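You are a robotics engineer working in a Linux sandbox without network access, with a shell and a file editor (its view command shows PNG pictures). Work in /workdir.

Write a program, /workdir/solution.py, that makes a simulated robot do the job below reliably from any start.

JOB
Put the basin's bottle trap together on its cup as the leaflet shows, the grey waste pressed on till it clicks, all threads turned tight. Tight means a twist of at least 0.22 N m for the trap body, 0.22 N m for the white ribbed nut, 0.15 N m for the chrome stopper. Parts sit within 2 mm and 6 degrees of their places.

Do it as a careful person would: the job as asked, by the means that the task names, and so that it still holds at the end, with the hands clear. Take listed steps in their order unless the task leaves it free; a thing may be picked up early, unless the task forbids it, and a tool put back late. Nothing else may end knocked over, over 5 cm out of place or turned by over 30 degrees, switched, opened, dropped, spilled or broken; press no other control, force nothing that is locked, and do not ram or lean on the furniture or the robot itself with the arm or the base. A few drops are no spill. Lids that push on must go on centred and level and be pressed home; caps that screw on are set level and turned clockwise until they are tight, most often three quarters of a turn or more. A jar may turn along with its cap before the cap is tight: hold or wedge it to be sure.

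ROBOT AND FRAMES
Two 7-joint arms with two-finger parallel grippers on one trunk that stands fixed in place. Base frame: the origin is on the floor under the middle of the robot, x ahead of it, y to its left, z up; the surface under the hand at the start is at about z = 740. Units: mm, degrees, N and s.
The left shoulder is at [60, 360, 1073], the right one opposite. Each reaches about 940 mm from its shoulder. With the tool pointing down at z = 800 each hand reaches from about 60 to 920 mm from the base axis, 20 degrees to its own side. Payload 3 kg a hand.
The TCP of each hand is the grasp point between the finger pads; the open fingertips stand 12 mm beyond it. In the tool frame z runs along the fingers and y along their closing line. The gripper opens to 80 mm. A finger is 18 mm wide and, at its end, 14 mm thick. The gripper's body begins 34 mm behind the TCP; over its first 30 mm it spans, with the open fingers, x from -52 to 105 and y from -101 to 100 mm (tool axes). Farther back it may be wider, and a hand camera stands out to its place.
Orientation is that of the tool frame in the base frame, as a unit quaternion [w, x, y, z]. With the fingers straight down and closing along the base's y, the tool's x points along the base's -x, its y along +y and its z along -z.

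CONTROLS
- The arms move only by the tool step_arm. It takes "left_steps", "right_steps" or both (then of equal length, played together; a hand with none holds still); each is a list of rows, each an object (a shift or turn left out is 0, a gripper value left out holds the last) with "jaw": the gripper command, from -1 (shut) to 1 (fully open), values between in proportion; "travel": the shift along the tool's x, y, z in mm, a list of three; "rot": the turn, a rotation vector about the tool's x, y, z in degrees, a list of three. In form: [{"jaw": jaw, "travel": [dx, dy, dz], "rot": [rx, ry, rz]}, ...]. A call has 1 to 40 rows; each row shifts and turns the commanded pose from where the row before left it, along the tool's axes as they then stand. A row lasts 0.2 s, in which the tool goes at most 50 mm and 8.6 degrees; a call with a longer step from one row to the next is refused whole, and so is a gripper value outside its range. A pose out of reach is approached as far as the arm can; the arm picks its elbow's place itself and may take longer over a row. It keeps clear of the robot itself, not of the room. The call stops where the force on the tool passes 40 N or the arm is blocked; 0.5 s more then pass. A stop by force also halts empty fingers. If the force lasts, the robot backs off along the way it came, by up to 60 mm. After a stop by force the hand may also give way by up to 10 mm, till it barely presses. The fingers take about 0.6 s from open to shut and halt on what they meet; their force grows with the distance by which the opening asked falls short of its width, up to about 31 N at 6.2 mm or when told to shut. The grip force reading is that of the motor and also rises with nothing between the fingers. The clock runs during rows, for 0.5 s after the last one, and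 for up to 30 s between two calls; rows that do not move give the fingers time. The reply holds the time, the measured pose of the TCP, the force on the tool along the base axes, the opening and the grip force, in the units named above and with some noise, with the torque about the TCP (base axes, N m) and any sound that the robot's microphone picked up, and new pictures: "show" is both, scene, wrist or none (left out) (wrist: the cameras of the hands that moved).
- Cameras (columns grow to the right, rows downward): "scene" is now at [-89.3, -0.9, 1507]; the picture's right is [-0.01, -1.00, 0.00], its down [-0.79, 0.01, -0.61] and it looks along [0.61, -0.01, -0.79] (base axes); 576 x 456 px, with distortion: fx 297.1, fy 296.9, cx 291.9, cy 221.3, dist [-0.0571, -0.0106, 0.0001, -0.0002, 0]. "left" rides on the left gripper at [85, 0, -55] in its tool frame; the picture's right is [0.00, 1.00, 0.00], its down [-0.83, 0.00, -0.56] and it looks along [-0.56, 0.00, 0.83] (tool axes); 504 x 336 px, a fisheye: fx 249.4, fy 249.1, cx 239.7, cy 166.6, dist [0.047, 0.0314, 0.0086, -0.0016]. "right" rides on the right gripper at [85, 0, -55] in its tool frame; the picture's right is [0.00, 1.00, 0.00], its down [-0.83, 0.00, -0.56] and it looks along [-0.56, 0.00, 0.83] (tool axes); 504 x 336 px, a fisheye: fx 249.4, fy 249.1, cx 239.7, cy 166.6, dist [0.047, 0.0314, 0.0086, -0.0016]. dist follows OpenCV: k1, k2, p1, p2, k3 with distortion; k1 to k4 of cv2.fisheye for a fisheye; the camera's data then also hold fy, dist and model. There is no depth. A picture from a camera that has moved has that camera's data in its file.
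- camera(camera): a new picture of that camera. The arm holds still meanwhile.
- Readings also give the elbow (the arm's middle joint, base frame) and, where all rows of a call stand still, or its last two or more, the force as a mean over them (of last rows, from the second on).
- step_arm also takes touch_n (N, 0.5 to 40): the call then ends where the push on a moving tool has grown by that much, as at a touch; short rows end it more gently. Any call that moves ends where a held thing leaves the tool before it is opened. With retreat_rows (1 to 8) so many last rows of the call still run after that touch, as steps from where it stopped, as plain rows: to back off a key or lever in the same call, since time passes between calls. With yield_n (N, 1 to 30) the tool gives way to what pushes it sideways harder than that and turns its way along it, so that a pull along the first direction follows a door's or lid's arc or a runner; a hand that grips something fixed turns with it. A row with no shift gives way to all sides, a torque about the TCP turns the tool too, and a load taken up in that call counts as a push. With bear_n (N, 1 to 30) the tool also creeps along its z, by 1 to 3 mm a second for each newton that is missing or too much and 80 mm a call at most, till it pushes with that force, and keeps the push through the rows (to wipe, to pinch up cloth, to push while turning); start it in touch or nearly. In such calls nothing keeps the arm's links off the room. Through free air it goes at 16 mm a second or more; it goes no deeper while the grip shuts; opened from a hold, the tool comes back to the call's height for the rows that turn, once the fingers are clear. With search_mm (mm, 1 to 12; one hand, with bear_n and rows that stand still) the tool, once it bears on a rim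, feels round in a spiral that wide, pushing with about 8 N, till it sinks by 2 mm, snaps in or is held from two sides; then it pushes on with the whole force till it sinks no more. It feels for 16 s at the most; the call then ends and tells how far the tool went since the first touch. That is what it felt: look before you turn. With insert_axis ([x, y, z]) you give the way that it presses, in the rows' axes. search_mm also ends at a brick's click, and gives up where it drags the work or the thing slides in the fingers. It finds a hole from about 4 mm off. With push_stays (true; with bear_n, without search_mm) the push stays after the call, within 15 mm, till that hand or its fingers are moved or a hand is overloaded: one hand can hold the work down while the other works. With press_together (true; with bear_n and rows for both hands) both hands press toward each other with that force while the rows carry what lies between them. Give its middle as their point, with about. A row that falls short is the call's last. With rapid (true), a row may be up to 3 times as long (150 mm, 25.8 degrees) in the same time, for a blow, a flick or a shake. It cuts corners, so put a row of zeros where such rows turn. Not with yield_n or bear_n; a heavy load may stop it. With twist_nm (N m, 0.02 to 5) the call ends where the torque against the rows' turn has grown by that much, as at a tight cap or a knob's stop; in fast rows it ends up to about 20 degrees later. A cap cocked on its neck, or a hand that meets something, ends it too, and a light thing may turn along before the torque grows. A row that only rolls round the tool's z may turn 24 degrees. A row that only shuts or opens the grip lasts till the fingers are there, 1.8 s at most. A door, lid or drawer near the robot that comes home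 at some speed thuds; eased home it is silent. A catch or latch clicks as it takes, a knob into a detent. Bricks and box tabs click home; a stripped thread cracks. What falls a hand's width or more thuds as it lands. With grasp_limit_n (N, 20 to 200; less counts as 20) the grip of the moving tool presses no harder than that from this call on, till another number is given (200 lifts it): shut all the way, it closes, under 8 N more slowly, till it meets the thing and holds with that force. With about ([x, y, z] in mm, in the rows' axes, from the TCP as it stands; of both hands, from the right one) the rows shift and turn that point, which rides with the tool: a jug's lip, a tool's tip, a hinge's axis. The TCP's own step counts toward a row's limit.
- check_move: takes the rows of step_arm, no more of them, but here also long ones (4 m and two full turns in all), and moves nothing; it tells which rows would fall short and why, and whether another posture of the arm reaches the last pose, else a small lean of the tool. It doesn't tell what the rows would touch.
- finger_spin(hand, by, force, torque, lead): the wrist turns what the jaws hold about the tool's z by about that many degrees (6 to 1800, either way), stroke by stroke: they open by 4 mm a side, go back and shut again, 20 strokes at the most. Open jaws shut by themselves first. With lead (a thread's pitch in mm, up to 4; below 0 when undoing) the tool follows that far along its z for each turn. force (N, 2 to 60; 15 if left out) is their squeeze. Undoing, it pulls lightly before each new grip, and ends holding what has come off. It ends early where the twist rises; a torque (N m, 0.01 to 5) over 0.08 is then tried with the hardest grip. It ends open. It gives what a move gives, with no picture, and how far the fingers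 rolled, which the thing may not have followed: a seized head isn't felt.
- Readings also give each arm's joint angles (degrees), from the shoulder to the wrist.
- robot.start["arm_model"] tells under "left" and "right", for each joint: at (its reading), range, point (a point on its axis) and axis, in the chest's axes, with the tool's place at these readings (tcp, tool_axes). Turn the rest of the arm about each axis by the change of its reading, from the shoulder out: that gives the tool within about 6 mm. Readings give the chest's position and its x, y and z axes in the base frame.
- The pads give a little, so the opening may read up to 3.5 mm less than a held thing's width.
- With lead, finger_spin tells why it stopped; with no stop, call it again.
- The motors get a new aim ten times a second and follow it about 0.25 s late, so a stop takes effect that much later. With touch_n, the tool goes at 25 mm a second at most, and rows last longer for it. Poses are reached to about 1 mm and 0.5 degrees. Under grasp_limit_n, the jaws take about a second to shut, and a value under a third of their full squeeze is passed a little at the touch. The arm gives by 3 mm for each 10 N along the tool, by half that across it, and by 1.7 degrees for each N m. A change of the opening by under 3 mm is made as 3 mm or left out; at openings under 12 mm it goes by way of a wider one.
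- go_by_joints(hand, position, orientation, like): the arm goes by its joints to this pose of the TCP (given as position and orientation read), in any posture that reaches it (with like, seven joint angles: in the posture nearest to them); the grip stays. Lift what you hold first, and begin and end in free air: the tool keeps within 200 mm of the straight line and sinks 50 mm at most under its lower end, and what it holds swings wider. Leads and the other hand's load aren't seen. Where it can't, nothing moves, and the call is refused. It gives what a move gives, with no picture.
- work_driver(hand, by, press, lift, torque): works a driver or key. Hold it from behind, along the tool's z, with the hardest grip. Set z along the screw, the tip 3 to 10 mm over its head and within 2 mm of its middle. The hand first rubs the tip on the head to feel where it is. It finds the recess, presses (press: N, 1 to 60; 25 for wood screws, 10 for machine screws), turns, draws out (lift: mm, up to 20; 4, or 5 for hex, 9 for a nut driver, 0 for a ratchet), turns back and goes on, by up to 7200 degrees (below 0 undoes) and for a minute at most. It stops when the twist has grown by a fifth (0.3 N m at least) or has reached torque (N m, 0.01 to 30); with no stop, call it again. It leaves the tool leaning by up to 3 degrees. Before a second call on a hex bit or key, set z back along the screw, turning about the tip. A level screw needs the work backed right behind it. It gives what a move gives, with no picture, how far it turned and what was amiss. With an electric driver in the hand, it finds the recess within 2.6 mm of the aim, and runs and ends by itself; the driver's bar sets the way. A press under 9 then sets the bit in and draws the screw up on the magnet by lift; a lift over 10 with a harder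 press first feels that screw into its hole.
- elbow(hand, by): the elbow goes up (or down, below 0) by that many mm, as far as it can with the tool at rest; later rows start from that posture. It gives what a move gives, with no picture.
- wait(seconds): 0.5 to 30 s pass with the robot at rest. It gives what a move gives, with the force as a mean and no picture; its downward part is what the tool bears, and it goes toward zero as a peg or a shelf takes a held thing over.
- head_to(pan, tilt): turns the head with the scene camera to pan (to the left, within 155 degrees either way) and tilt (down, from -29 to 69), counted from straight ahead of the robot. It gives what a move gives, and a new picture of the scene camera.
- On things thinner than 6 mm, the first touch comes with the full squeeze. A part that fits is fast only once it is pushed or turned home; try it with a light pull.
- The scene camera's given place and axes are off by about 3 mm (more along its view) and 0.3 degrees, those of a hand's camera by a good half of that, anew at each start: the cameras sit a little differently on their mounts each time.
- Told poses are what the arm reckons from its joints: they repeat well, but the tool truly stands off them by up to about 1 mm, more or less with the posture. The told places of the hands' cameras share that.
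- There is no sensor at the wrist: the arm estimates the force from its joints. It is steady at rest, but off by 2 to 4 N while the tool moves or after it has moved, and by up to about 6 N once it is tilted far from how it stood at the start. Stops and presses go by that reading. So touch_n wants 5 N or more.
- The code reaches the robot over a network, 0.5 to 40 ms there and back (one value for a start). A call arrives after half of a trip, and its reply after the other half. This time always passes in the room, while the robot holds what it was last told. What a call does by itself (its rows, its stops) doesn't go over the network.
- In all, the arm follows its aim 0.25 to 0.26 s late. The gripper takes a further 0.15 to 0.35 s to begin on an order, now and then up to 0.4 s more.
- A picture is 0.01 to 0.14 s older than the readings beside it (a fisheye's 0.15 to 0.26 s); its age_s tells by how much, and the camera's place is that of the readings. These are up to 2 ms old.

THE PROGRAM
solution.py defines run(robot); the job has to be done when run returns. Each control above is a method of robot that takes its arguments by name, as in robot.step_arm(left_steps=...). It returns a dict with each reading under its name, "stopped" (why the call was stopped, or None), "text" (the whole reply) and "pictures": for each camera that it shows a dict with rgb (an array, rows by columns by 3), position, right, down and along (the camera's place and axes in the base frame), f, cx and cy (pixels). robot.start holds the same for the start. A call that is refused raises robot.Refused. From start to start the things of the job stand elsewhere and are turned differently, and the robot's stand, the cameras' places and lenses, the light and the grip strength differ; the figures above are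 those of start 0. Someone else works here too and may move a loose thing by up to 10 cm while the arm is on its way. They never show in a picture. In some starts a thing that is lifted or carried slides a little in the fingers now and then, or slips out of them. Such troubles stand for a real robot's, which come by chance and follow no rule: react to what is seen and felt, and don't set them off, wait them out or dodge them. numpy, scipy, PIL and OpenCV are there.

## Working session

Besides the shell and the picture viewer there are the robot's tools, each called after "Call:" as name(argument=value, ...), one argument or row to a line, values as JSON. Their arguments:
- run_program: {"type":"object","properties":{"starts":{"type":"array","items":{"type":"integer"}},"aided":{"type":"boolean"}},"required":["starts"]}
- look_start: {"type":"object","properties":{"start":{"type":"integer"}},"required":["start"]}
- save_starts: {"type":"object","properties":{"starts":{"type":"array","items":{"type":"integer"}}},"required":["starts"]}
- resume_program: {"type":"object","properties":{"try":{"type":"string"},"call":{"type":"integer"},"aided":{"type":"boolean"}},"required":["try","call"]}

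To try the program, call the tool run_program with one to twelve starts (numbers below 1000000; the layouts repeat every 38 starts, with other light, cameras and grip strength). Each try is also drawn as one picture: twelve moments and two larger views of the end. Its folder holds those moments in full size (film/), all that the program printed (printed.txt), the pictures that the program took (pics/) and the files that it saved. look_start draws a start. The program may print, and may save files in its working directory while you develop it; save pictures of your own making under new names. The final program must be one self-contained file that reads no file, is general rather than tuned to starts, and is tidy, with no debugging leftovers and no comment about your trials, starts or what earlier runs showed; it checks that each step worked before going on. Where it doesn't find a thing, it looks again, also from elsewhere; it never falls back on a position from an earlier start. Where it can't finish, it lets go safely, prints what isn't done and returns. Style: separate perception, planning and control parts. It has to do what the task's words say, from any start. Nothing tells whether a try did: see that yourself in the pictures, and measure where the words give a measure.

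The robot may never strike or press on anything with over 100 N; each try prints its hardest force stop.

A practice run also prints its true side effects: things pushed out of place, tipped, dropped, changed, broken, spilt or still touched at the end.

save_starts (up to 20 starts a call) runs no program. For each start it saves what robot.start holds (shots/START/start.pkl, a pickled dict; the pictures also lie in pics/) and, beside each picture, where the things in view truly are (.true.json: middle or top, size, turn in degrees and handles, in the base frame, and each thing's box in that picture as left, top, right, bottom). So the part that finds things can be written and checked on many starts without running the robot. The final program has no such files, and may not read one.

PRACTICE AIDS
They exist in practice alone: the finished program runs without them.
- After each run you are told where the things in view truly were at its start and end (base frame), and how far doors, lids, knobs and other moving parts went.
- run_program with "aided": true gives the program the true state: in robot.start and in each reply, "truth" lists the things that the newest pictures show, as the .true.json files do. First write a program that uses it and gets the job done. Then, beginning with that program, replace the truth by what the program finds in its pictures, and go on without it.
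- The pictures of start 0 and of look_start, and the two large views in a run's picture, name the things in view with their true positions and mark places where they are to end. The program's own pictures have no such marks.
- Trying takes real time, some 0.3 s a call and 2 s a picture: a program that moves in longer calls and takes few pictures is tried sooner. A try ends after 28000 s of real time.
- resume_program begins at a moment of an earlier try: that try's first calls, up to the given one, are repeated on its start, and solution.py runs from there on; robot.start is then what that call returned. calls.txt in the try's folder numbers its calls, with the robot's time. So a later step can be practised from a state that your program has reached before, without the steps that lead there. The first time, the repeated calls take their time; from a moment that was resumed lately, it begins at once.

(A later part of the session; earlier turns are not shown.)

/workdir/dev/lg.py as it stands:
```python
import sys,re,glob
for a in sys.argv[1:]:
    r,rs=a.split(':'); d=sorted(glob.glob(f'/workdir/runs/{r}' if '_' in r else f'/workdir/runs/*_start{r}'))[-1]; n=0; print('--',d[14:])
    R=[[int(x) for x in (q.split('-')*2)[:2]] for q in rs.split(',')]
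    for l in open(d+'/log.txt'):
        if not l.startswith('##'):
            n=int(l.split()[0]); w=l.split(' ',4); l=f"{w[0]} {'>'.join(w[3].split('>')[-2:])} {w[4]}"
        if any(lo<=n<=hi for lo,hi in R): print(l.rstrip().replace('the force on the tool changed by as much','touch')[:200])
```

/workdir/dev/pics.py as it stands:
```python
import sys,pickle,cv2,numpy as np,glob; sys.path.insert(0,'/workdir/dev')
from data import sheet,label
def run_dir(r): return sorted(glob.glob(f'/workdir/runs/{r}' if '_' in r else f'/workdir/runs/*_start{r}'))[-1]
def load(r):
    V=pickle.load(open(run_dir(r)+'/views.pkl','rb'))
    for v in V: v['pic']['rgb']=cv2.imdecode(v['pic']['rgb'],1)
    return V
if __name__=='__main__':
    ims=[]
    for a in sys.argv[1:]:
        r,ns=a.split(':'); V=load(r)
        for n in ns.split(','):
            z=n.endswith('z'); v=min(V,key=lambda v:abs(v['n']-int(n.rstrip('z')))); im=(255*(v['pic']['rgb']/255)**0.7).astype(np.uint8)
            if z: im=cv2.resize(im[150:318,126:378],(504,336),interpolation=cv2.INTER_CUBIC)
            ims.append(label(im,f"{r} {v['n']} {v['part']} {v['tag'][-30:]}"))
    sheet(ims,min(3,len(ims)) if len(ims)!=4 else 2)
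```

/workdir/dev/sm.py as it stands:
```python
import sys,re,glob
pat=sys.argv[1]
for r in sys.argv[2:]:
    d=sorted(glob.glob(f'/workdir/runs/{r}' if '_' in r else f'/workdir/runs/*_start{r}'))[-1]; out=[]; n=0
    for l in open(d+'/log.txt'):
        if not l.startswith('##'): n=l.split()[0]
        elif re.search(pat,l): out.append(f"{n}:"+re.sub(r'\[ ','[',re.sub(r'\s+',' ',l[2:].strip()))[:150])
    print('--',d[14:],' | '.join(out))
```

Call:
run_program(
  starts=[24,28,30,33,34,36,37,48,50,55,56,58],
  aided=true,
)

```text
start 24: the program ran to its end; ended at 1134 s after 490 calls; force stops 0; side effects: none; picture: runs/054_start24/film.png
truly, at the start (base frame, mm): trap cup middle [610.0, -205.0, 776.0], turned 16.0 degrees; red seal middle [632.0, -46.0, 760.0], turned -101.0 degrees; chrome pipe middle [513.0, -189.0, 786.0], turned -130.0 degrees; blue washer middle [828.0, -187.0, 751.0], turned 175.0 degrees; black gasket middle [690.0, -475.0, 761.0], turned -101.0 degrees; chrome strainer middle [550.0, -109.0, 756.0], turned 84.0 degrees; trap body middle [783.0, 114.0, 771.0], turned -76.0 degrees; white ribbed nut middle [568.0, 33.0, 759.0], turned -39.0 degrees; grey waste middle [805.0, -362.0, 765.0], turned 165.0 degrees; chrome stopper middle [732.0, -147.0, 762.0], turned 106.0 degrees; trap parts board middle [672.0, -206.0, 749.0], turned -101.0 degrees
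truly, at the end (base frame, mm): trap cup middle [680.0, 57.0, 776.0], turned 13.0 degrees; red seal middle [680.0, 57.0, 788.0], turned -38.0 degrees; chrome pipe middle [513.0, -189.0, 786.0], turned -130.0 degrees; blue washer middle [828.0, -187.0, 751.0], turned 175.0 degrees; black gasket middle [690.0, -475.0, 761.0], turned -101.0 degrees; chrome strainer middle [550.0, -109.0, 756.0], turned 84.0 degrees; trap body middle [658.0, -308.0, 792.0], turned 58.0 degrees; white ribbed nut middle [568.0, 33.0, 759.0], turned -39.0 degrees; grey waste middle [805.0, -362.0, 765.0], turned 165.0 degrees; chrome stopper middle [733.0, -147.0, 762.0], turned 106.0 degrees
32 While fitting the trap cup: the trap cup no longer lies as it did.
193 While fitting the trap body: the right hand was stopped: stopped in row 7 (right hand): the held thing left the tool; the commanded pose is now the measured one.
229 While fitting the trap body: the right hand was stopped: stopped in row 1 (right hand): the held thing left the tool; the commanded pose is now the measured one.
256 While fitting the trap body: the right hand was stopped: stopped in row 10 (right hand): the held thing left the tool; the commanded pose is now the measured one.
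307 While fitting the trap body: the trap body is nowhere to be seen.
353 While fitting the trap body: the trap body is nowhere to be seen.
399 While fitting the trap body: the trap body is nowhere to be seen.
444 While fitting the trap body: the trap body is nowhere to be seen.
488 While fitting the trap body: the trap body is nowhere to be seen.
489 Stopped, because the trap body could not be fitted. Not fitted: trap body, chrome pipe, blue washer, white ribbed nut, grey waste, black gasket, chrome strainer, chrome stopper.
calls 490 pictures 143 cpu 244

start 28: the program ran to its end; ended at 1462 s after 774 calls; force stops 0; side effects: none; picture: runs/054_start28/film.png
truly, at the start (base frame, mm): trap cup middle [691.0, 126.0, 776.0], turned 42.0 degrees; red seal middle [605.0, 204.0, 760.0], turned -82.0 degrees; chrome pipe middle [535.0, 37.0, 786.0], turned 100.0 degrees; blue washer middle [604.0, -174.0, 754.0], turned 158.0 degrees; black gasket middle [802.0, -182.0, 761.0], turned -82.0 degrees; chrome strainer middle [640.0, 397.0, 753.0], turned 20.0 degrees; trap body middle [824.0, 298.0, 767.0], turned -88.0 degrees; white ribbed nut middle [556.0, 340.0, 761.0], turned -116.0 degrees; grey waste middle [701.0, -48.0, 775.0], turned -101.0 degrees; chrome stopper middle [847.0, 138.0, 752.0], turned 17.0 degrees; trap parts board middle [696.0, 66.0, 749.0], turned -82.0 degrees
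truly, at the end (base frame, mm): trap cup middle [656.0, 83.0, 776.0], turned 48.0 degrees; red seal middle [657.0, 83.0, 788.0], turned -130.0 degrees; chrome pipe middle [656.0, 83.0, 877.0], turned 24.0 degrees; black gasket middle [656.0, 83.0, 937.0], turned 53.0 degrees; chrome strainer middle [656.0, 84.0, 938.0], turned 39.0 degrees; trap body middle [662.0, 98.0, 833.0], turned 69.0 degrees; white ribbed nut middle [656.0, 83.0, 877.0], turned 3.0 degrees; grey waste middle [656.0, 83.0, 930.0], turned 50.0 degrees; chrome stopper middle [656.0, 83.0, 956.0], turned -81.0 degrees
124 While fitting the trap body: the left hand was stopped: stopped in row 2 (left hand): the held thing left the tool; the commanded pose is now the measured one.
368 While fitting the white ribbed nut: the left hand was stopped: stopped in row 9 (left hand): the held thing left the tool; the commanded pose is now the measured one.
772 The trap is put together.
calls 774 pictures 147 cpu 132

start 30: the program ran to its end; ended at 1565 s after 840 calls; force stops 0; side effects: none; picture: runs/054_start30/film.png
truly, at the start (base frame, mm): trap cup middle [600.0, -63.0, 776.0], turned 49.0 degrees; red seal middle [570.0, 160.0, 760.0], turned -84.0 degrees; chrome pipe middle [790.0, -166.0, 796.0], turned -26.0 degrees; blue washer middle [566.0, -167.0, 754.0], turned 45.0 degrees; black gasket middle [754.0, -232.0, 761.0], turned -84.0 degrees; chrome strainer middle [702.0, 111.0, 756.0], turned -170.0 degrees; trap body middle [684.0, 255.0, 775.0], turned 64.0 degrees; white ribbed nut middle [516.0, 300.0, 761.0], turned -172.0 degrees; grey waste middle [618.0, -285.0, 775.0], turned 98.0 degrees; chrome stopper middle [531.0, 73.0, 762.0], turned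 -69.0 degrees; trap parts board middle [656.0, 19.0, 749.0], turned -84.0 degrees; trap leaflet middle [985.0, 132.0, 873.0], turned -64.0 degrees
truly, at the end (base frame, mm): trap cup middle [668.0, -59.0, 776.0], turned 68.0 degrees; red seal middle [668.0, -59.0, 788.0], turned -80.0 degrees; chrome pipe middle [668.0, -60.0, 877.0], turned -60.0 degrees; black gasket middle [667.0, -60.0, 937.0], turned 143.0 degrees; chrome strainer middle [667.0, -59.0, 938.0], turned -42.0 degrees; trap body middle [677.0, -48.0, 833.0], turned 51.0 degrees; white ribbed nut middle [668.0, -59.0, 877.0], turned -20.0 degrees; grey waste middle [668.0, -59.0, 930.0], turned -29.0 degrees; chrome stopper middle [668.0, -59.0, 956.0], turned -102.0 degrees
34 While fitting the trap cup: the left hand was stopped: stopped in row 6 (left hand): the held thing left the tool; the commanded pose is now the measured one.
152 While fitting the trap body: the left hand was stopped: stopped in row 4 (left hand): the held thing left the tool; the commanded pose is now the measured one.
174 While fitting the trap body: the left hand was stopped: stopped in row 7 (left hand): the held thing left the tool; the commanded pose is now the measured one.
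838 The trap is put together.
calls 840 pictures 150 cpu 143

start 33: the program ran to its end; ended at 1379 s after 764 calls; force stops 0; side effects: none; picture: runs/054_start33/film.png
truly, at the start (base frame, mm): trap cup middle [572.0, -36.0, 776.0], turned -54.0 degrees; red seal middle [505.0, 57.0, 760.0], turned -88.0 degrees; chrome pipe middle [671.0, -252.0, 796.0], turned 138.0 degrees; blue washer middle [541.0, -199.0, 754.0], turned -129.0 degrees; black gasket middle [662.0, -347.0, 761.0], turned -88.0 degrees; chrome strainer middle [710.0, 67.0, 756.0], turned -50.0 degrees; trap body middle [655.0, 169.0, 775.0], turned 68.0 degrees; white ribbed nut middle [516.0, 200.0, 761.0], turned -102.0 degrees; grey waste middle [530.0, -304.0, 775.0], turned -72.0 degrees; chrome stopper middle [425.0, -222.0, 755.0], turned 13.0 degrees; trap parts board middle [581.0, -90.0, 749.0], turned -88.0 degrees
truly, at the end (base frame, mm): trap cup middle [620.0, -102.0, 776.0], turned 32.0 degrees; chrome pipe middle [620.0, -102.0, 877.0], turned 76.0 degrees; black gasket middle [620.0, -102.0, 937.0], turned 120.0 degrees; chrome strainer middle [620.0, -102.0, 938.0], turned -14.0 degrees; trap body middle [609.0, -91.0, 833.0], turned 137.0 degrees; white ribbed nut middle [620.0, -102.0, 877.0], turned -80.0 degrees; grey waste middle [620.0, -101.0, 930.0], turned 81.0 degrees; chrome stopper middle [620.0, -101.0, 956.0], turned -14.0 degrees
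761 The trap is put together.
calls 764 pictures 141 cpu 121

start 34: the program ran to its end; ended at 1473 s after 813 calls; force stops 0; side effects: none; picture: runs/054_start34/film.png
truly, at the start (base frame, mm): trap cup middle [435.0, 70.0, 776.0], turned 5.0 degrees; red seal middle [473.0, 160.0, 760.0], turned -90.0 degrees; chrome pipe middle [596.0, -153.0, 796.0], turned -166.0 degrees; blue washer middle [698.0, -282.0, 750.0], turned -68.0 degrees; black gasket middle [614.0, -249.0, 761.0], turned -90.0 degrees; chrome strainer middle [597.0, 216.0, 756.0], turned 168.0 degrees; trap body middle [473.0, 371.0, 768.0], turned -79.0 degrees; white ribbed nut middle [705.0, 134.0, 756.0], turned -169.0 degrees; grey waste middle [419.0, -1.0, 775.0], turned 88.0 degrees; chrome stopper middle [570.0, -98.0, 762.0], turned -95.0 degrees; trap parts board middle [543.0, 11.0, 749.0], turned -90.0 degrees; trap leaflet middle [911.0, 138.0, 873.0], turned -97.0 degrees
truly, at the end (base frame, mm): trap cup middle [537.0, 51.0, 776.0], turned -100.0 degrees; red seal middle [537.0, 50.0, 788.0], turned -163.0 degrees; chrome pipe middle [537.0, 51.0, 877.0], turned 6.0 degrees; black gasket middle [537.0, 51.0, 937.0], turned 165.0 degrees; chrome strainer middle [537.0, 51.0, 938.0], turned -81.0 degrees; trap body middle [529.0, 64.0, 833.0], turned 121.0 degrees; white ribbed nut middle [537.0, 51.0, 877.0], turned 137.0 degrees; grey waste middle [537.0, 51.0, 930.0], turned -142.0 degrees; chrome stopper middle [537.0, 51.0, 956.0], turned -171.0 degrees
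244 While fitting the chrome pipe: the right hand was stopped: stopped in row 5 (right hand): the held thing left the tool; the commanded pose is now the measured one.
261 While fitting the chrome pipe: the left hand was stopped: stopped in row 6 (left hand): the held thing left the tool; the commanded pose is now the measured one.
279 While fitting the chrome pipe: the right hand was stopped: stopped in row 5 (right hand): the held thing left the tool; the commanded pose is now the measured one.
811 The trap is put together.
calls 813 pictures 144 cpu 117

start 36: the program ran to its end; ended at 1534 s after 805 calls; force stops 0; side effects: trap waste on the floor; picture: runs/054_start36/film.png
truly, at the start (base frame, mm): trap cup middle [562.0, 155.0, 776.0], turned -77.0 degrees; red seal middle [557.0, 312.0, 760.0], turned -77.0 degrees; chrome pipe middle [718.0, 159.0, 796.0], turned -119.0 degrees; blue washer middle [701.0, -12.0, 754.0], turned -168.0 degrees; black gasket middle [782.0, -58.0, 761.0], turned -77.0 degrees; chrome strainer middle [732.0, 257.0, 756.0], turned -166.0 degrees; trap body middle [637.0, 494.0, 775.0], turned -120.0 degrees; white ribbed nut middle [719.0, 420.0, 761.0], turned -68.0 degrees; grey waste middle [531.0, 16.0, 770.0], turned 83.0 degrees; chrome stopper middle [836.0, -9.0, 762.0], turned -87.0 degrees; trap parts board middle [658.0, 180.0, 749.0], turned -77.0 degrees
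truly, at the end (base frame, mm): trap cup middle [578.0, 134.0, 776.0], turned 109.0 degrees; red seal middle [578.0, 134.0, 788.0], turned 167.0 degrees; chrome pipe middle [578.0, 134.0, 877.0], turned -82.0 degrees; black gasket middle [782.0, -58.0, 761.0], turned -77.0 degrees; chrome strainer middle [732.0, 257.0, 756.0], turned -166.0 degrees; trap body middle [572.0, 120.0, 833.0], turned -112.0 degrees; white ribbed nut middle [578.0, 134.0, 877.0], turned 135.0 degrees; grey waste middle [168.0, 327.0, 21.0], turned 33.0 degrees; chrome stopper middle [836.0, -9.0, 762.0], turned -87.0 degrees
truly, parts that move: entrance handle turns from 0 (shut) to 35 (open) degrees: -0 at the start, -0 to -0 on the way, -0 at the end
462 While fitting the grey waste: the left hand was stopped: stopped in row 6 (left hand): the held thing left the tool; the commanded pose is now the measured one.
523 While fitting the grey waste: the grey waste is nowhere to be seen.
561 While fitting the grey waste: the grey waste is nowhere to be seen.
607 While fitting the grey waste: the grey waste is nowhere to be seen.
653 While fitting the grey waste: the grey waste is nowhere to be seen.
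694 While fitting the grey waste: the grey waste is nowhere to be seen.
748 While fitting the grey waste: the grey waste is nowhere to be seen.
801 While fitting the grey waste: the grey waste is nowhere to be seen.
802 Stopped, because the grey waste could not be fitted. Not fitted: grey waste, black gasket, chrome strainer, chrome stopper.
calls 805 pictures 208 cpu 226

start 37: the program ran to its end; ended at 1325 s after 765 calls; force stops 0; side effects: none; picture: runs/054_start37/film.png
truly, at the start (base frame, mm): trap cup middle [544.0, -227.0, 776.0], turned -15.0 degrees; red seal middle [571.0, -62.0, 760.0], turned -95.0 degrees; chrome pipe middle [608.0, -443.0, 796.0], turned -22.0 degrees; blue washer middle [692.0, -126.0, 754.0], turned -87.0 degrees; black gasket middle [672.0, -483.0, 761.0], turned -95.0 degrees; chrome strainer middle [795.0, -12.0, 753.0], turned 103.0 degrees; trap body middle [673.0, 37.0, 775.0], turned -49.0 degrees; white ribbed nut middle [481.0, -64.0, 756.0], turned -117.0 degrees; grey waste middle [445.0, -456.0, 770.0], turned 12.0 degrees; chrome stopper middle [633.0, -339.0, 762.0], turned 144.0 degrees; trap parts board middle [627.0, -218.0, 749.0], turned -95.0 degrees
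truly, at the end (base frame, mm): trap cup middle [555.0, -185.0, 776.0], turned -23.0 degrees; chrome pipe middle [555.0, -185.0, 877.0], turned -130.0 degrees; black gasket middle [554.0, -186.0, 937.0], turned 80.0 degrees; chrome strainer middle [554.0, -185.0, 938.0], turned -177.0 degrees; trap body middle [568.0, -177.0, 833.0], turned 32.0 degrees; white ribbed nut middle [555.0, -185.0, 877.0], turned 21.0 degrees; grey waste middle [555.0, -185.0, 930.0], turned -92.0 degrees; chrome stopper middle [555.0, -185.0, 956.0], turned 116.0 degrees
763 The trap is put together.
calls 765 pictures 135 cpu 105

start 48: the program ran to its end; ended at 1384 s after 749 calls; force stops 0; side effects: none; picture: runs/054_start48/film.png
truly, at the start (base frame, mm): trap cup middle [531.0, 26.0, 776.0], turned -33.0 degrees; red seal middle [498.0, 194.0, 760.0], turned -80.0 degrees; chrome pipe middle [762.0, -155.0, 796.0], turned 46.0 degrees; blue washer middle [454.0, -113.0, 744.0], turned -37.0 degrees; black gasket middle [705.0, -187.0, 761.0], turned -80.0 degrees; chrome strainer middle [411.0, 236.0, 752.0], turned -85.0 degrees; trap body middle [408.0, 378.0, 767.0], turned -147.0 degrees; white ribbed nut middle [654.0, 173.0, 761.0], turned 72.0 degrees; grey waste middle [678.0, -53.0, 775.0], turned 150.0 degrees; chrome stopper middle [431.0, 94.0, 752.0], turned 67.0 degrees; trap parts board middle [593.0, 58.0, 749.0], turned -80.0 degrees
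truly, at the end (base frame, mm): trap cup middle [552.0, 52.0, 776.0], turned -31.0 degrees; red seal middle [553.0, 52.0, 788.0], turned -42.0 degrees; chrome pipe middle [552.0, 53.0, 877.0], turned 17.0 degrees; black gasket middle [552.0, 52.0, 937.0], turned 160.0 degrees; chrome strainer middle [553.0, 53.0, 938.0], turned -4.0 degrees; trap body middle [562.0, 64.0, 833.0], turned 50.0 degrees; white ribbed nut middle [553.0, 52.0, 877.0], turned 38.0 degrees; grey waste middle [553.0, 52.0, 930.0], turned -1.0 degrees; chrome stopper middle [553.0, 52.0, 956.0], turned 103.0 degrees
746 The trap is put together.
calls 749 pictures 138 cpu 120

start 50: the program ran to its end; ended at 1470 s after 793 calls; force stops 0; side effects: none; picture: runs/054_start50/film.png
truly, at the start (base frame, mm): trap cup middle [550.0, 117.0, 776.0], turned 42.0 degrees; red seal middle [456.0, 295.0, 760.0], turned -80.0 degrees; chrome pipe middle [551.0, -168.0, 796.0], turned -117.0 degrees; blue washer middle [436.0, 55.0, 754.0], turned 78.0 degrees; black gasket middle [663.0, -86.0, 761.0], turned -80.0 degrees; chrome strainer middle [650.0, 21.0, 756.0], turned -27.0 degrees; trap body middle [561.0, 499.0, 771.0], turned 48.0 degrees; white ribbed nut middle [597.0, 270.0, 761.0], turned -179.0 degrees; grey waste middle [470.0, -92.0, 775.0], turned -112.0 degrees; chrome stopper middle [424.0, 172.0, 762.0], turned -132.0 degrees; trap parts board middle [550.0, 159.0, 749.0], turned -80.0 degrees
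truly, at the end (base frame, mm): trap cup middle [549.0, 147.0, 776.0], turned 40.0 degrees; red seal middle [550.0, 148.0, 788.0], turned -52.0 degrees; chrome pipe middle [550.0, 147.0, 877.0], turned 131.0 degrees; black gasket middle [549.0, 148.0, 937.0], turned 150.0 degrees; chrome strainer middle [550.0, 146.0, 938.0], turned 139.0 degrees; trap body middle [555.0, 161.0, 833.0], turned 69.0 degrees; white ribbed nut middle [550.0, 147.0, 877.0], turned -92.0 degrees; grey waste middle [550.0, 147.0, 930.0], turned 65.0 degrees; chrome stopper middle [550.0, 147.0, 956.0], turned 164.0 degrees
33 While fitting the trap cup: the left hand was stopped: stopped in row 5 (left hand): the held thing left the tool; the commanded pose is now the measured one.
139 While fitting the trap body: the left hand was stopped: stopped in row 6 (left hand): the held thing left the tool; the commanded pose is now the measured one.
154 While fitting the trap body: the left hand was stopped: stopped in row 6 (left hand): the held thing left the tool; the commanded pose is now the measured one.
656 While fitting the chrome stopper: the right hand was stopped: stopped in row 4 (right hand): the held thing left the tool; the commanded pose is now the measured one.
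791 The trap is put together.
calls 793 pictures 146 cpu 130

start 55: the program ran to its end; ended at 1412 s after 773 calls; force stops 0; side effects: none; picture: runs/054_start55/film.png
truly, at the start (base frame, mm): trap cup middle [534.0, -106.0, 776.0], turned 65.0 degrees; red seal middle [534.0, 40.0, 760.0], turned -87.0 degrees; chrome pipe middle [609.0, -247.0, 796.0], turned -121.0 degrees; blue washer middle [764.0, -172.0, 751.0], turned 71.0 degrees; black gasket middle [693.0, -363.0, 761.0], turned -87.0 degrees; chrome strainer middle [617.0, 21.0, 756.0], turned -17.0 degrees; trap body middle [642.0, 131.0, 775.0], turned 112.0 degrees; white ribbed nut middle [592.0, 228.0, 760.0], turned -139.0 degrees; grey waste middle [681.0, -288.0, 775.0], turned 112.0 degrees; chrome stopper middle [457.0, -238.0, 752.0], turned -31.0 degrees; trap parts board middle [611.0, -107.0, 749.0], turned -87.0 degrees
truly, at the end (base frame, mm): trap cup middle [589.0, -132.0, 776.0], turned -131.0 degrees; red seal middle [589.0, -132.0, 788.0], turned 6.0 degrees; chrome pipe middle [589.0, -132.0, 877.0], turned -89.0 degrees; black gasket middle [590.0, -132.0, 937.0], turned 20.0 degrees; chrome strainer middle [589.0, -132.0, 938.0], turned 92.0 degrees; trap body middle [576.0, -140.0, 833.0], turned -149.0 degrees; white ribbed nut middle [589.0, -132.0, 877.0], turned -27.0 degrees; grey waste middle [589.0, -132.0, 930.0], turned 152.0 degrees; chrome stopper middle [589.0, -132.0, 956.0], turned -90.0 degrees
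770 The trap is put together.
calls 773 pictures 140 cpu 124

start 56: the program ran to its end; ended at 1314 s after 747 calls; force stops 0; side effects: none; picture: runs/054_start56/film.png
truly, at the start (base frame, mm): trap cup middle [630.0, 103.0, 776.0], turned -154.0 degrees; red seal middle [537.0, 177.0, 760.0], turned -90.0 degrees; chrome pipe middle [731.0, -165.0, 796.0], turned 159.0 degrees; blue washer middle [686.0, -68.0, 754.0], turned 12.0 degrees; black gasket middle [677.0, -233.0, 761.0], turned -90.0 degrees; chrome strainer middle [627.0, 191.0, 756.0], turned 51.0 degrees; trap body middle [527.0, 348.0, 774.0], turned 152.0 degrees; white ribbed nut middle [487.0, 49.0, 761.0], turned -69.0 degrees; grey waste middle [524.0, -203.0, 775.0], turned 89.0 degrees; chrome stopper middle [729.0, 274.0, 762.0], turned -37.0 degrees; trap parts board middle [607.0, 27.0, 749.0], turned -90.0 degrees
truly, at the end (base frame, mm): trap cup middle [670.0, 75.0, 776.0], turned -138.0 degrees; red seal middle [670.0, 75.0, 788.0], turned -108.0 degrees; chrome pipe middle [670.0, 75.0, 877.0], turned 130.0 degrees; black gasket middle [670.0, 75.0, 937.0], turned 154.0 degrees; chrome strainer middle [670.0, 75.0, 938.0], turned -75.0 degrees; trap body middle [676.0, 89.0, 833.0], turned 65.0 degrees; white ribbed nut middle [670.0, 75.0, 877.0], turned -18.0 degrees; grey waste middle [670.0, 75.0, 930.0], turned -135.0 degrees; chrome stopper middle [670.0, 75.0, 956.0], turned -138.0 degrees
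745 The trap is put together.
calls 747 pictures 131 cpu 100

start 58: the program ran to its end; ended at 1627 s after 904 calls; force stops 1, the hardest at 40 N; side effects: none; picture: runs/054_start58/film.png
truly, at the start (base frame, mm): trap cup middle [533.0, 176.0, 776.0], turned -92.0 degrees; red seal middle [512.0, 268.0, 760.0], turned -75.0 degrees; chrome pipe middle [633.0, 35.0, 796.0], turned -72.0 degrees; blue washer middle [722.0, -37.0, 754.0], turned -166.0 degrees; black gasket middle [752.0, -93.0, 761.0], turned -75.0 degrees; chrome strainer middle [662.0, 243.0, 756.0], turned 34.0 degrees; trap body middle [659.0, 369.0, 775.0], turned -9.0 degrees; white ribbed nut middle [411.0, 342.0, 759.0], turned 150.0 degrees; grey waste middle [610.0, -173.0, 775.0], turned 110.0 degrees; chrome stopper middle [760.0, 194.0, 755.0], turned 90.0 degrees; trap parts board middle [618.0, 141.0, 749.0], turned -75.0 degrees; trap leaflet middle [939.0, 363.0, 873.0], turned -90.0 degrees
truly, at the end (base frame, mm): trap cup middle [543.0, 113.0, 776.0], turned 94.0 degrees; chrome pipe middle [543.0, 113.0, 877.0], turned 12.0 degrees; black gasket middle [543.0, 113.0, 937.0], turned 92.0 degrees; chrome strainer middle [543.0, 113.0, 938.0], turned -156.0 degrees; trap body middle [531.0, 102.0, 833.0], turned -137.0 degrees; white ribbed nut middle [543.0, 113.0, 877.0], turned -33.0 degrees; grey waste middle [543.0, 113.0, 930.0], turned -71.0 degrees; chrome stopper middle [543.0, 113.0, 956.0], turned 78.0 degrees
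truly, parts that move: entrance handle turns from 0 (shut) to 35 (open) degrees: -0 at the start, -0 to -0 on the way, -0 at the end
636 While fitting the chrome stopper: the chrome stopper is nowhere to be seen.
679 While fitting the chrome stopper: the chrome stopper is nowhere to be seen.
902 The trap is put together.
calls 904 pictures 188 cpu 171
```

```bash
cd /workdir; python dev/lg.py 24:255-312 | grep -v "take_posture\|swing>move\|set_gap" | cut -c1-150 | sed 's/F\[[^]]*\] Tz[^ ]* //' | head -40;  python dev/lg.py 36:448-470 | grep -v "take_posture\|swing>move\|set_gap" | cut -c1-190
```

```text
-- 054_start24
255 travel>convey r [657.9 -312.6 862.6] g40.6/34 q90/-92
256 travel>convey r [644.9 -313.5 867.8] g24.7/0 q80/-136 STOP the held thing left the tool; the comman
## While fitting the trap body: the right hand was stopped: stopped in row 10 (right hand): the held thing left the tool; the commanded pose is now th
258 free_hand>feel r [678.6 -328.9 908.5] g56.8/0 q66/-135
## BEGIN body cpu 98
260 look_at>look r [676.6 -353.6 919.9] g56.8/0 q100/-154 |body [658, -308] z[730, 854] t33 y58 |cup [680, 57] z[750, 802] t0 y1
262 look_at>look r [613.6 -369.7 919.5] g56.8/0 q130/-81 |body [658, -308] z[730, 854] t33 y58 |cup [680, 57] z[750, 802] t0 y1
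## study_part 0.16 at[ 659.7 -307.2  792. ] tilt 0
264 look_at>look r [633.3 -325.5 1010.6] g56.8/0 q123/-100 |body [658, -308] z[730, 854] t33 y58 |cup [680, 57] z[750, 802] t0 
266 look_at>look r [616.5 -291.6 1006.3] g56.8/0 q119/64 |body [658, -308] z[730, 854] t33 y58 |cup [680, 57] z[750, 802] t0 y13
268 look_at>look r [627.7 -281.9 920.2] g56.8/0 q130/53 |body [658, -308] z[730, 854] t33 y58 |cup [680, 57] z[750, 802] t0 y1
270 look_at>look r [643.7 -346.5 919.6] g56.8/0 q124/-76 |body [658, -308] z[730, 854] t33 y58 |cup [680, 57] z[750, 802] t0 y1
## study_part 0.15 at[ 654.2 -321.4  776.7] tilt 93
272 look_at>look r [852.0 -524.5 968.7] g56.8/0 q69/-176 |body [658, -308] z[730, 854] t33 y58 |cup [680, 57] z[750, 802] t0 y13
274 look_at>look r [707.5 -495.8 966.4] g56.8/0 q105/-177 |body [658, -308] z[730, 854] t33 y58 |cup [680, 57] z[750, 802] t0 
276 look_at>look r [526.4 -459.4 965.9] g56.8/0 q144/-180 |body [658, -308] z[730, 854] t33 y58 |cup [680, 57] z[750, 802] t0 
281 look_at>look l [526.0 -269.9 964.9] g80.0/0 q74/-128 |body [658, -308] z[730, 854] t33 y58 |cup [680, 57] z[750, 802] t0 y
285 look_at>look r [707.0 -307.2 968.4] g79.8/0 q116/-155 |body [658, -308] z[730, 854] t33 y58 |cup [680, 57] z[750, 802] t0 y
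287 look_at>look r [887.9 -342.9 968.6] g79.8/0 q59/-163 |body [658, -308] z[730, 854] t33 y58 |cup [680, 57] z[750, 802] t0 y
292 look_at>look l [743.9 -123.9 964.9] g80.0/0 q51/-152 |body [658, -308] z[730, 854] t33 y58 |cup [680, 57] z[750, 802] t0 y1
294 look_at>look l [599.7 -95.5 962.8] g80.0/0 q92/-147 |body [658, -308] z[730, 854] t33 y58 |cup [680, 57] z[750, 802] t0 y1
296 look_at>look l [635.9 85.7 962.3] g80.0/0 q111/-163 |body [658, -308] z[730, 854] t33 y58 |cup [680, 57] z[750, 802] t0 y13
298 look_at>look l [780.7 57.4 965.0] g80.0/0 q80/-164 |body [658, -308] z[730, 854] t33 y58 |cup [680, 57] z[750, 802] t0 y13
300 look_at>look l [817.0 238.9 964.8] g80.0/0 q86/-178 |body [658, -308] z[730, 854] t33 y58 |cup [680, 57] z[750, 802] t0 y13
302 look_at>look l [671.4 266.9 962.3] g80.0/0 q116/-180 |body [658, -308] z[730, 854] t33 y58 |cup [680, 57] z[750, 802] t0 y
305 look_at>look r [627.4 -324.0 919.9] g79.8/0 q132/-39 |body [658, -308] z[730, 854] t33 y58 |cup [680, 57] z[750, 802] t0 
307 look_at>look r [690.2 -342.7 919.8] g79.8/0 q102/-128 |body [658, -308] z[730, 854] t33 y58 |cup [680, 57] z[750, 802] t0 y
## study_part 0.17 at[ 673.4 -315.6  776.7] tilt 93
## While fitting the trap body: the trap body is nowhere to be seen.
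308 free_hand>feel r [696.6 -353.7 974.2] g79.8/0 q98/-128
## BEGIN body cpu 136
312 look_at>look l [679.0 60.7 876.9] g80.0/0 q99/-38 |body [658, -308] z[730, 854] t33 y58 |cup [680, 57] z[750, 802] t0 y13
-- 054_start36
448 look_at>look l [600.1 176.6 989.7] F[-1.2 0.5 -0.6] Tz0.04 g66.2/0 q116/-116 |nut [578, 134] z[866, 888] t0 y135 |cup [578, 134] z[750, 802] t0 y109
## find_trap 0.60 at[577.5 133.9] d[-0.5 -0.1] yaw -111
##    inspect nut 0.59 [ 0.1  0.  -0.3] 0.3
## BEGIN waste cpu 76
451 look_at>look l [531.9 18.3 876.1] F[-1.0 -1.5 0.1] Tz-0.06 g66.2/0 q120/-116 |waste [531, 16] z[735, 805] t18 y82 |cup [578, 134] z[750, 802] t0 y109
454 look_at>look l [544.6 -5.0 872.9] F[-1.2 0.4 -0.6] Tz0.05 g66.2/0 q103/-191 |waste [531, 16] z[735, 805] t18 y82 |cup [578, 134] z[750, 802] t0 y109
## study_part 0.54 at[530.4  15.6 769.9] tilt 18
458 pick>look l [512.6 11.7 826.4] F[0.2 0.4 -1.7] Tz0.16 g70.1/0 q128/-94 |waste [531, 16] z[735, 805] t18 y82 |cup [578, 134] z[750, 802] t0 y109
459 pick>move l [518.4 13.2 807.2] F[-0.2 0.7 -1.0] Tz0.14 g70.1/0 q126/-93
460 pick>feel l [529.3 15.5 774.3] F[0.7 -1.0 -1.3] Tz0.09 g70.1/0 q123/-92
462 pick>look l [528.7 15.5 829.0] F[-0.5 0.6 -2.5] Tz0.05 g0.0/25 q126/-96 STOP the held thing left the tool; the comman HEARD thud |waste [289, 145] z[116, 187] t150 y9 |cup [578, 134] z[7
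## While fitting the grey waste: the left hand was stopped: stopped in row 6 (left hand): the held thing left the tool; the commanded pose is now the measured one.
464 free_hand>feel l [512.6 12.1 881.0] F[-0.2 -2.0 -2.8] Tz0.21 g70.1/0 q129/-98
## BEGIN waste cpu 79
470 look_at>look r [533.7 15.4 877.9] F[1.9 1.5 1.2] Tz0.2 g79.9/0 q117/10 |waste [168, 327] z[-20, 62] t140 y33 |cup [578, 134] z[750, 802] t0 y109
```

```bash
cd /workdir && python dev/sm.py "study|While" 24 | tr '|' '\n' | tail -22 | cut -c1-70 | tr '\n' '|'; echo; python dev/sm.py "study|While" 58 | tr '|' '\n' | tail -11 | tr '\n' '|'
```

```text
 160:study_part 0.54 at[780.8 129.2 771. ] tilt 84 | 186:study_part 0.54 at[641.9 -325.5 792. ] tilt 0 | 193:While fitting the trap body: the right hand was stopped: stopped | 204:study_part 0.14 at[691.4 -308.2 792. ] tilt 0 | 212:study_part 0.43 at[715.6 -313.1 777. ] tilt 93 | 214:study_part 0.47 at[715.8 -313.1 777. ] tilt 93 | 229:While fitting the trap body: the right hand was stopped: stopped | 235:study_part 0.34 at[630.3 -298. 777.1] tilt 93 | 241:study_part 0.44 at[628.2 -298.5 777.1] tilt 93 | 256:While fitting the trap body: the right hand was stopped: stopped | 262:study_part 0.16 at[659.7 -307.2 792. ] tilt 0 | 270:study_part 0.15 at[654.2 -321.4 776.7] tilt 93 | 307:study_part 0.17 at[673.4 -315.6 776.7] tilt 93 | 307:While fitting the trap body: the trap body is nowhere to be seen.| 353:study_part 0.17 at[660.1 -306.9 792. ] tilt 0 | 353:While fitting the trap body: the trap body is nowhere to be seen.| 399:study_part 0.12 at[345.7 -683.3 766.7] tilt 93 | 399:While fitting the trap body: the trap body is nowhere to be seen.| 444:study_part 0.11 at[533.8 -112.4 766.7] tilt 93 | 444:While fitting the trap body: the trap body is nowhere to be seen.|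 488:study_part 0.18 at[657.3 -299. 776.6] tilt 93 | 488:While fitting the trap body: the trap body is nowhere to be seen.|
 554:study_part 0.58 at[662.4 243. 756. ] tilt 0 | 634:study_part 0.20 at[924.3 132.7 755. ] tilt 56 | 636:study_part 0.16 at[923.3 143.6 754.9] tilt 56 | 636:While fitting the chrome stopper: the chrome stopper is nowhere to be seen. | 679:study_part None | 679:While fitting the chrome stopper: the chrome stopper is nowhere to be seen. | 725:study_part 0.34 at[759.2 194.7 755.8] tilt 60 | 727:study_part 0.27 at[759.3 194.8 755.8] tilt 60 | 750:study_part 0.26 at[682.1 314.6 764.9] tilt 56 | 752:study_part 0.23 at[682.3 314.6 765. ] tilt 56 | 774:study_part 0.57 at[677.6 318.4 762. ] tilt 0|
```

```bash
cd /workdir && cat dev/drops.py | head -30; for r in 051 053 054; do python dev/drops.py $r; done | cut -c1-150
```

```text
import sys,re,glob
for pat in sys.argv[1:]:
  for f in sorted(glob.glob(f'/workdir/runs/{pat}*/log.txt')):
    L=open(f).read().split('\n')
    for i,l in enumerate(L):
        if l.startswith('## While') and ('left the tool' in l or 'slipped' in l):
            p=next(x for x in L[i::-1] if not x.startswith('##')); w=p.split(' ',4)
            nxt=next((x for x in L[i:] if x.startswith('## study') or 'inspect '+w[2] in x),'')
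            pre=next((x for x in L[i::-1] if x.startswith('## study')),'')
            print(f.split('/')[-2],w[0],w[2],'>'.join(w[3].split('>')[-3:]),re.search(r'\[.*?\]',w[4])[0],'| was',pre[19:].split('tilt')[-1],'| ->',re.sub(r'\s+',' ',nxt[3:].replace('study_part','')))
051_start11 33 cup fetch>pick>look [499.6 81.7 835.4] | was  0 | ->  0.62 at[499.5 81. 776. ] tilt 0
051_start11 75 seal fetch>pick>look [434.6 248.9 811.4] | was  0 | ->  0.69 at[454.8 236. 760.5] tilt 0
051_start11 165 body travel>convey>move [505.1 355.5 882.7] | was  93 | ->  0.05 at[464.9 388.6 791.1] tilt 75
051_start11 193 body fetch>pick>look [550.8 510.5 822.1] | was  93 | ->  0.45 at[522. 519.3 766.6] tilt 93
051_start19 144 body fetch>pick>look [592.8 -221.4 881.7] | was  0 | ->  0.17 at[ 629.6 -265. 774.7] tilt 101
051_start4 69 seal lower>bring_over>align [592.5 124.9 817.4] | was  0 | ->  inspect seal 1.04 [-0.3 0.4 12.1] 0.0
051_start4 341 nut take_aim>travel>convey [494.4 308.1 826.7] | was  15 | ->  0.72 at[495.5 299.7 761. ] tilt 0
051_start5 69 seal bring_over>align>move [632.1 -133.2 834.2] | was  0 | ->  inspect seal 1.09 [-0.5 0.5 13.9] 0.0
051_start8 346 washer take_aim>travel>convey [593.6 111.5 856.2] | was  0 | ->  0.69 at[610.3 117.5 754.5] tilt 0
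051_start9 242 pipe take_aim>travel>convey [599.4 -84.7 906.7] | was  0 | ->  0.33 at[602.9 -86. 796. ] tilt 0
051_start9 321 washer take_aim>travel>convey [586.3 5.6 978.5] | was  21 | ->  inspect washer 0.0 [-0.2 -0.4 10. ] 0.0
051_start9 519 waste fetch>pick>look [513.2 -257.0 832.4] | was  0 | ->  0.45 at[ 513. -219.2 776.7] tilt 73
051_start9 541 waste set_down>travel>convey [552.8 -147.3 834.1] | was  73 | ->  0.25 at[ 592.7 -116.2 776.8] tilt 73
051_start9 717 strainer take_aim>travel>convey [463.1 214.2 816.0] | was  22 | ->  0.50 at[451.6 203.3 756. ] tilt 0
051_start9 738 strainer take_aim>travel>convey [626.9 164.0 878.6] | was  0 | ->  0.50 at[628.5 171.7 756. ] tilt 0
053_start13 38 cup set_down>travel>convey [680.5 -25.2 835.3] | was  0 | ->  0.62 at[684.1 -21.4 776. ] tilt 0
053_start13 390 washer take_aim>travel>convey [684.4 -247.0 811.6] | was  0 | ->  0.77 at[ 712.9 -243.4 754.5] tilt 0
053_start13 561 waste take_aim>travel>convey [610.3 -154.5 869.4] | was  0 | ->  0.22 at[ 665.1 -148.5 771.7] tilt 138
053_start15 59 seal fetch>pick>look [489.4 91.8 827.1] | was  0 | ->  0.72 at[481.7 115. 760.5] tilt 0
053_start15 135 body fetch>pick>look [679.6 125.9 838.5] | was  80 | ->  0.48 at[734.6 133.7 769.5] tilt 89
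053_start21 143 body set_down>travel>convey [538.5 -204.9 854.5] | was  93 | ->  0.34 at[ 541.2 -191.5 777.8] tilt 93
053_start21 290 pipe take_aim>travel>convey [570.3 -66.3 877.0] | was  0 | ->  0.33 at[573. -85.3 796. ] tilt 0
053_start21 610 strainer fetch>pick>look [685.6 -112.2 821.6] | was  0 | ->  0.47 at[ 685.3 -110.6 756. ] tilt 0
053_start21 682 stopper travel>convey>take_posture [603.9 -124.7 871.5] | was  0 | ->  0.24 at[ 589.6 -129.1 764.9] tilt 56
053_start23 139 body set_down>rise>move [685.1 122.6 876.6] | was  93 | ->  0.08 at[731.4 130.8 788.4] tilt 93
053_start23 168 body set_down>travel>convey [739.6 69.2 821.6] | was  93 | ->  0.06 at[719.7 137.9 785.3] tilt 75
053_start23 320 pipe fetch>pick>look [693.1 -63.6 881.1] | was  0 | ->  0.34 at[694. -63.1 796. ] tilt 0
053_start24 706 waste take_aim>travel>convey [654.1 -140.5 834.4] | was  0 | ->  0.15 at[ 687.4 -111.1 776.8] tilt 73
053_start24 1012 gasket fetch>pick>look [645.6 -353.9 815.6] | was  0 | ->  0.73 at[ 645.2 -353.8 753. ] tilt 0
053_start25 67 seal put_on>take_aim>move [492.9 2.6 834.0] | was  0 | ->  inspect seal 0.0 [-0. 0.1 -1.7] 0.0
053_start25 342 washer take_aim>travel>convey [420.0 -121.4 840.7] | was  26 | ->  0.76 at[ 410.2 -106.3 754.5] tilt 0
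053_start25 671 stopper fetch>pick>look [671.4 -19.0 814.3] | was  3 | ->  0.26 at[675.1 -6. 754.9] tilt 56
053_start27 128 body set_down>travel>convey [708.2 382.1 832.6] | was  88 | ->  0.08 at[808. 394.1 782. ] tilt 0
053_start27 676 stopper fetch>pick>look [617.7 -174.7 823.0] | was  0 | ->  0.46 at[ 619.5 -160.1 765. ] tilt 56
053_start28 319 washer take_aim>travel>convey [645.1 117.1 964.5] | was  0 | ->  inspect washer 0.0 [ 0.3 0.3 13.4] 0.0
053_start28 362 washer fetch>pick>look [709.1 278.2 821.2] | was  0 | ->  0.75 at[701.7 262.5 754.5] tilt 0
053_start28 644 strainer take_aim>travel>convey [659.3 235.8 900.9] | was  31 | ->  0.11 at[627.8 196.7 762.2] tilt 31
054_start24 193 body take_aim>travel>convey [642.6 -286.6 881.8] | was  0 | ->  0.14 at[ 691.4 -308.2 792. ] tilt 0
054_start24 229 body travel>convey>move [611.9 -284.0 836.2] | was  93 | ->  0.34 at[ 630.3 -298. 777.1] tilt 93
054_start24 256 body set_down>travel>convey [644.9 -313.5 867.8] | was  93 | ->  0.16 at[ 659.7 -307.2 792. ] tilt 0
054_start28 124 body travel>convey>move [732.6 298.0 881.4] | was  86 | ->  0.19 at[705.1 237.8 776.3] tilt 93
054_start28 368 nut take_aim>travel>convey [606.3 318.7 831.9] | was  0 | ->  0.67 at[604.5 319.5 761. ] tilt 0
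054_start30 34 cup fetch>pick>look [599.4 -62.4 835.6] | was  0 | ->  0.55 at[599.6 -63.1 776. ] tilt 0
054_start30 152 body set_down>rise>move [626.3 239.1 801.7] | was  93 | ->  0.49 at[649.1 267.2 778.4] tilt 93
054_start30 174 body set_down>travel>convey [658.7 307.0 859.1] | was  93 | ->  0.14 at[674.9 235.8 776.7] tilt 93
054_start34 244 pipe fetch>pick>look [595.7 -153.5 880.5] | was  0 | ->  0.37 at[ 596.2 -151.9 796. ] tilt 0
054_start34 261 pipe fetch>pick>look [596.2 -152.1 886.8] | was  0 | ->  0.38 at[ 595.6 -151.2 796. ] tilt 0
054_start34 279 pipe fetch>pick>look [595.7 -151.2 876.5] | was  0 | ->  0.34 at[ 595.2 -152. 796. ] tilt 0
054_start36 462 waste fetch>pick>look [528.7 15.5 829.0] | was  18 | ->  0.11 at[546.8 56.5 776. ] tilt 81
054_start50 33 cup fetch>pick>look [549.7 117.2 830.8] | was  0 | ->  0.46 at[549.4 117.2 776. ] tilt 0
054_start50 139 body fetch>pick>look [576.1 464.8 833.5] | was  91 | ->  0.42 at[534. 493.9 776.1] tilt 77
054_start50 154 body fetch>pick>look [560.9 474.6 840.7] | was  78 | ->  0.50 at[529.1 573.5 766.6] tilt 93
054_start50 656 stopper take_aim>travel>convey [424.2 171.5 874.6] | was  0 | ->  0.64 at[424.9 171. 762. ] tilt 0
```

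```bash
cd /workdir && python dev/pics.py 24:260,262 58:723,725,727,750 36:451,462 2>&1 | tail -2
```

```text
(no output)
```

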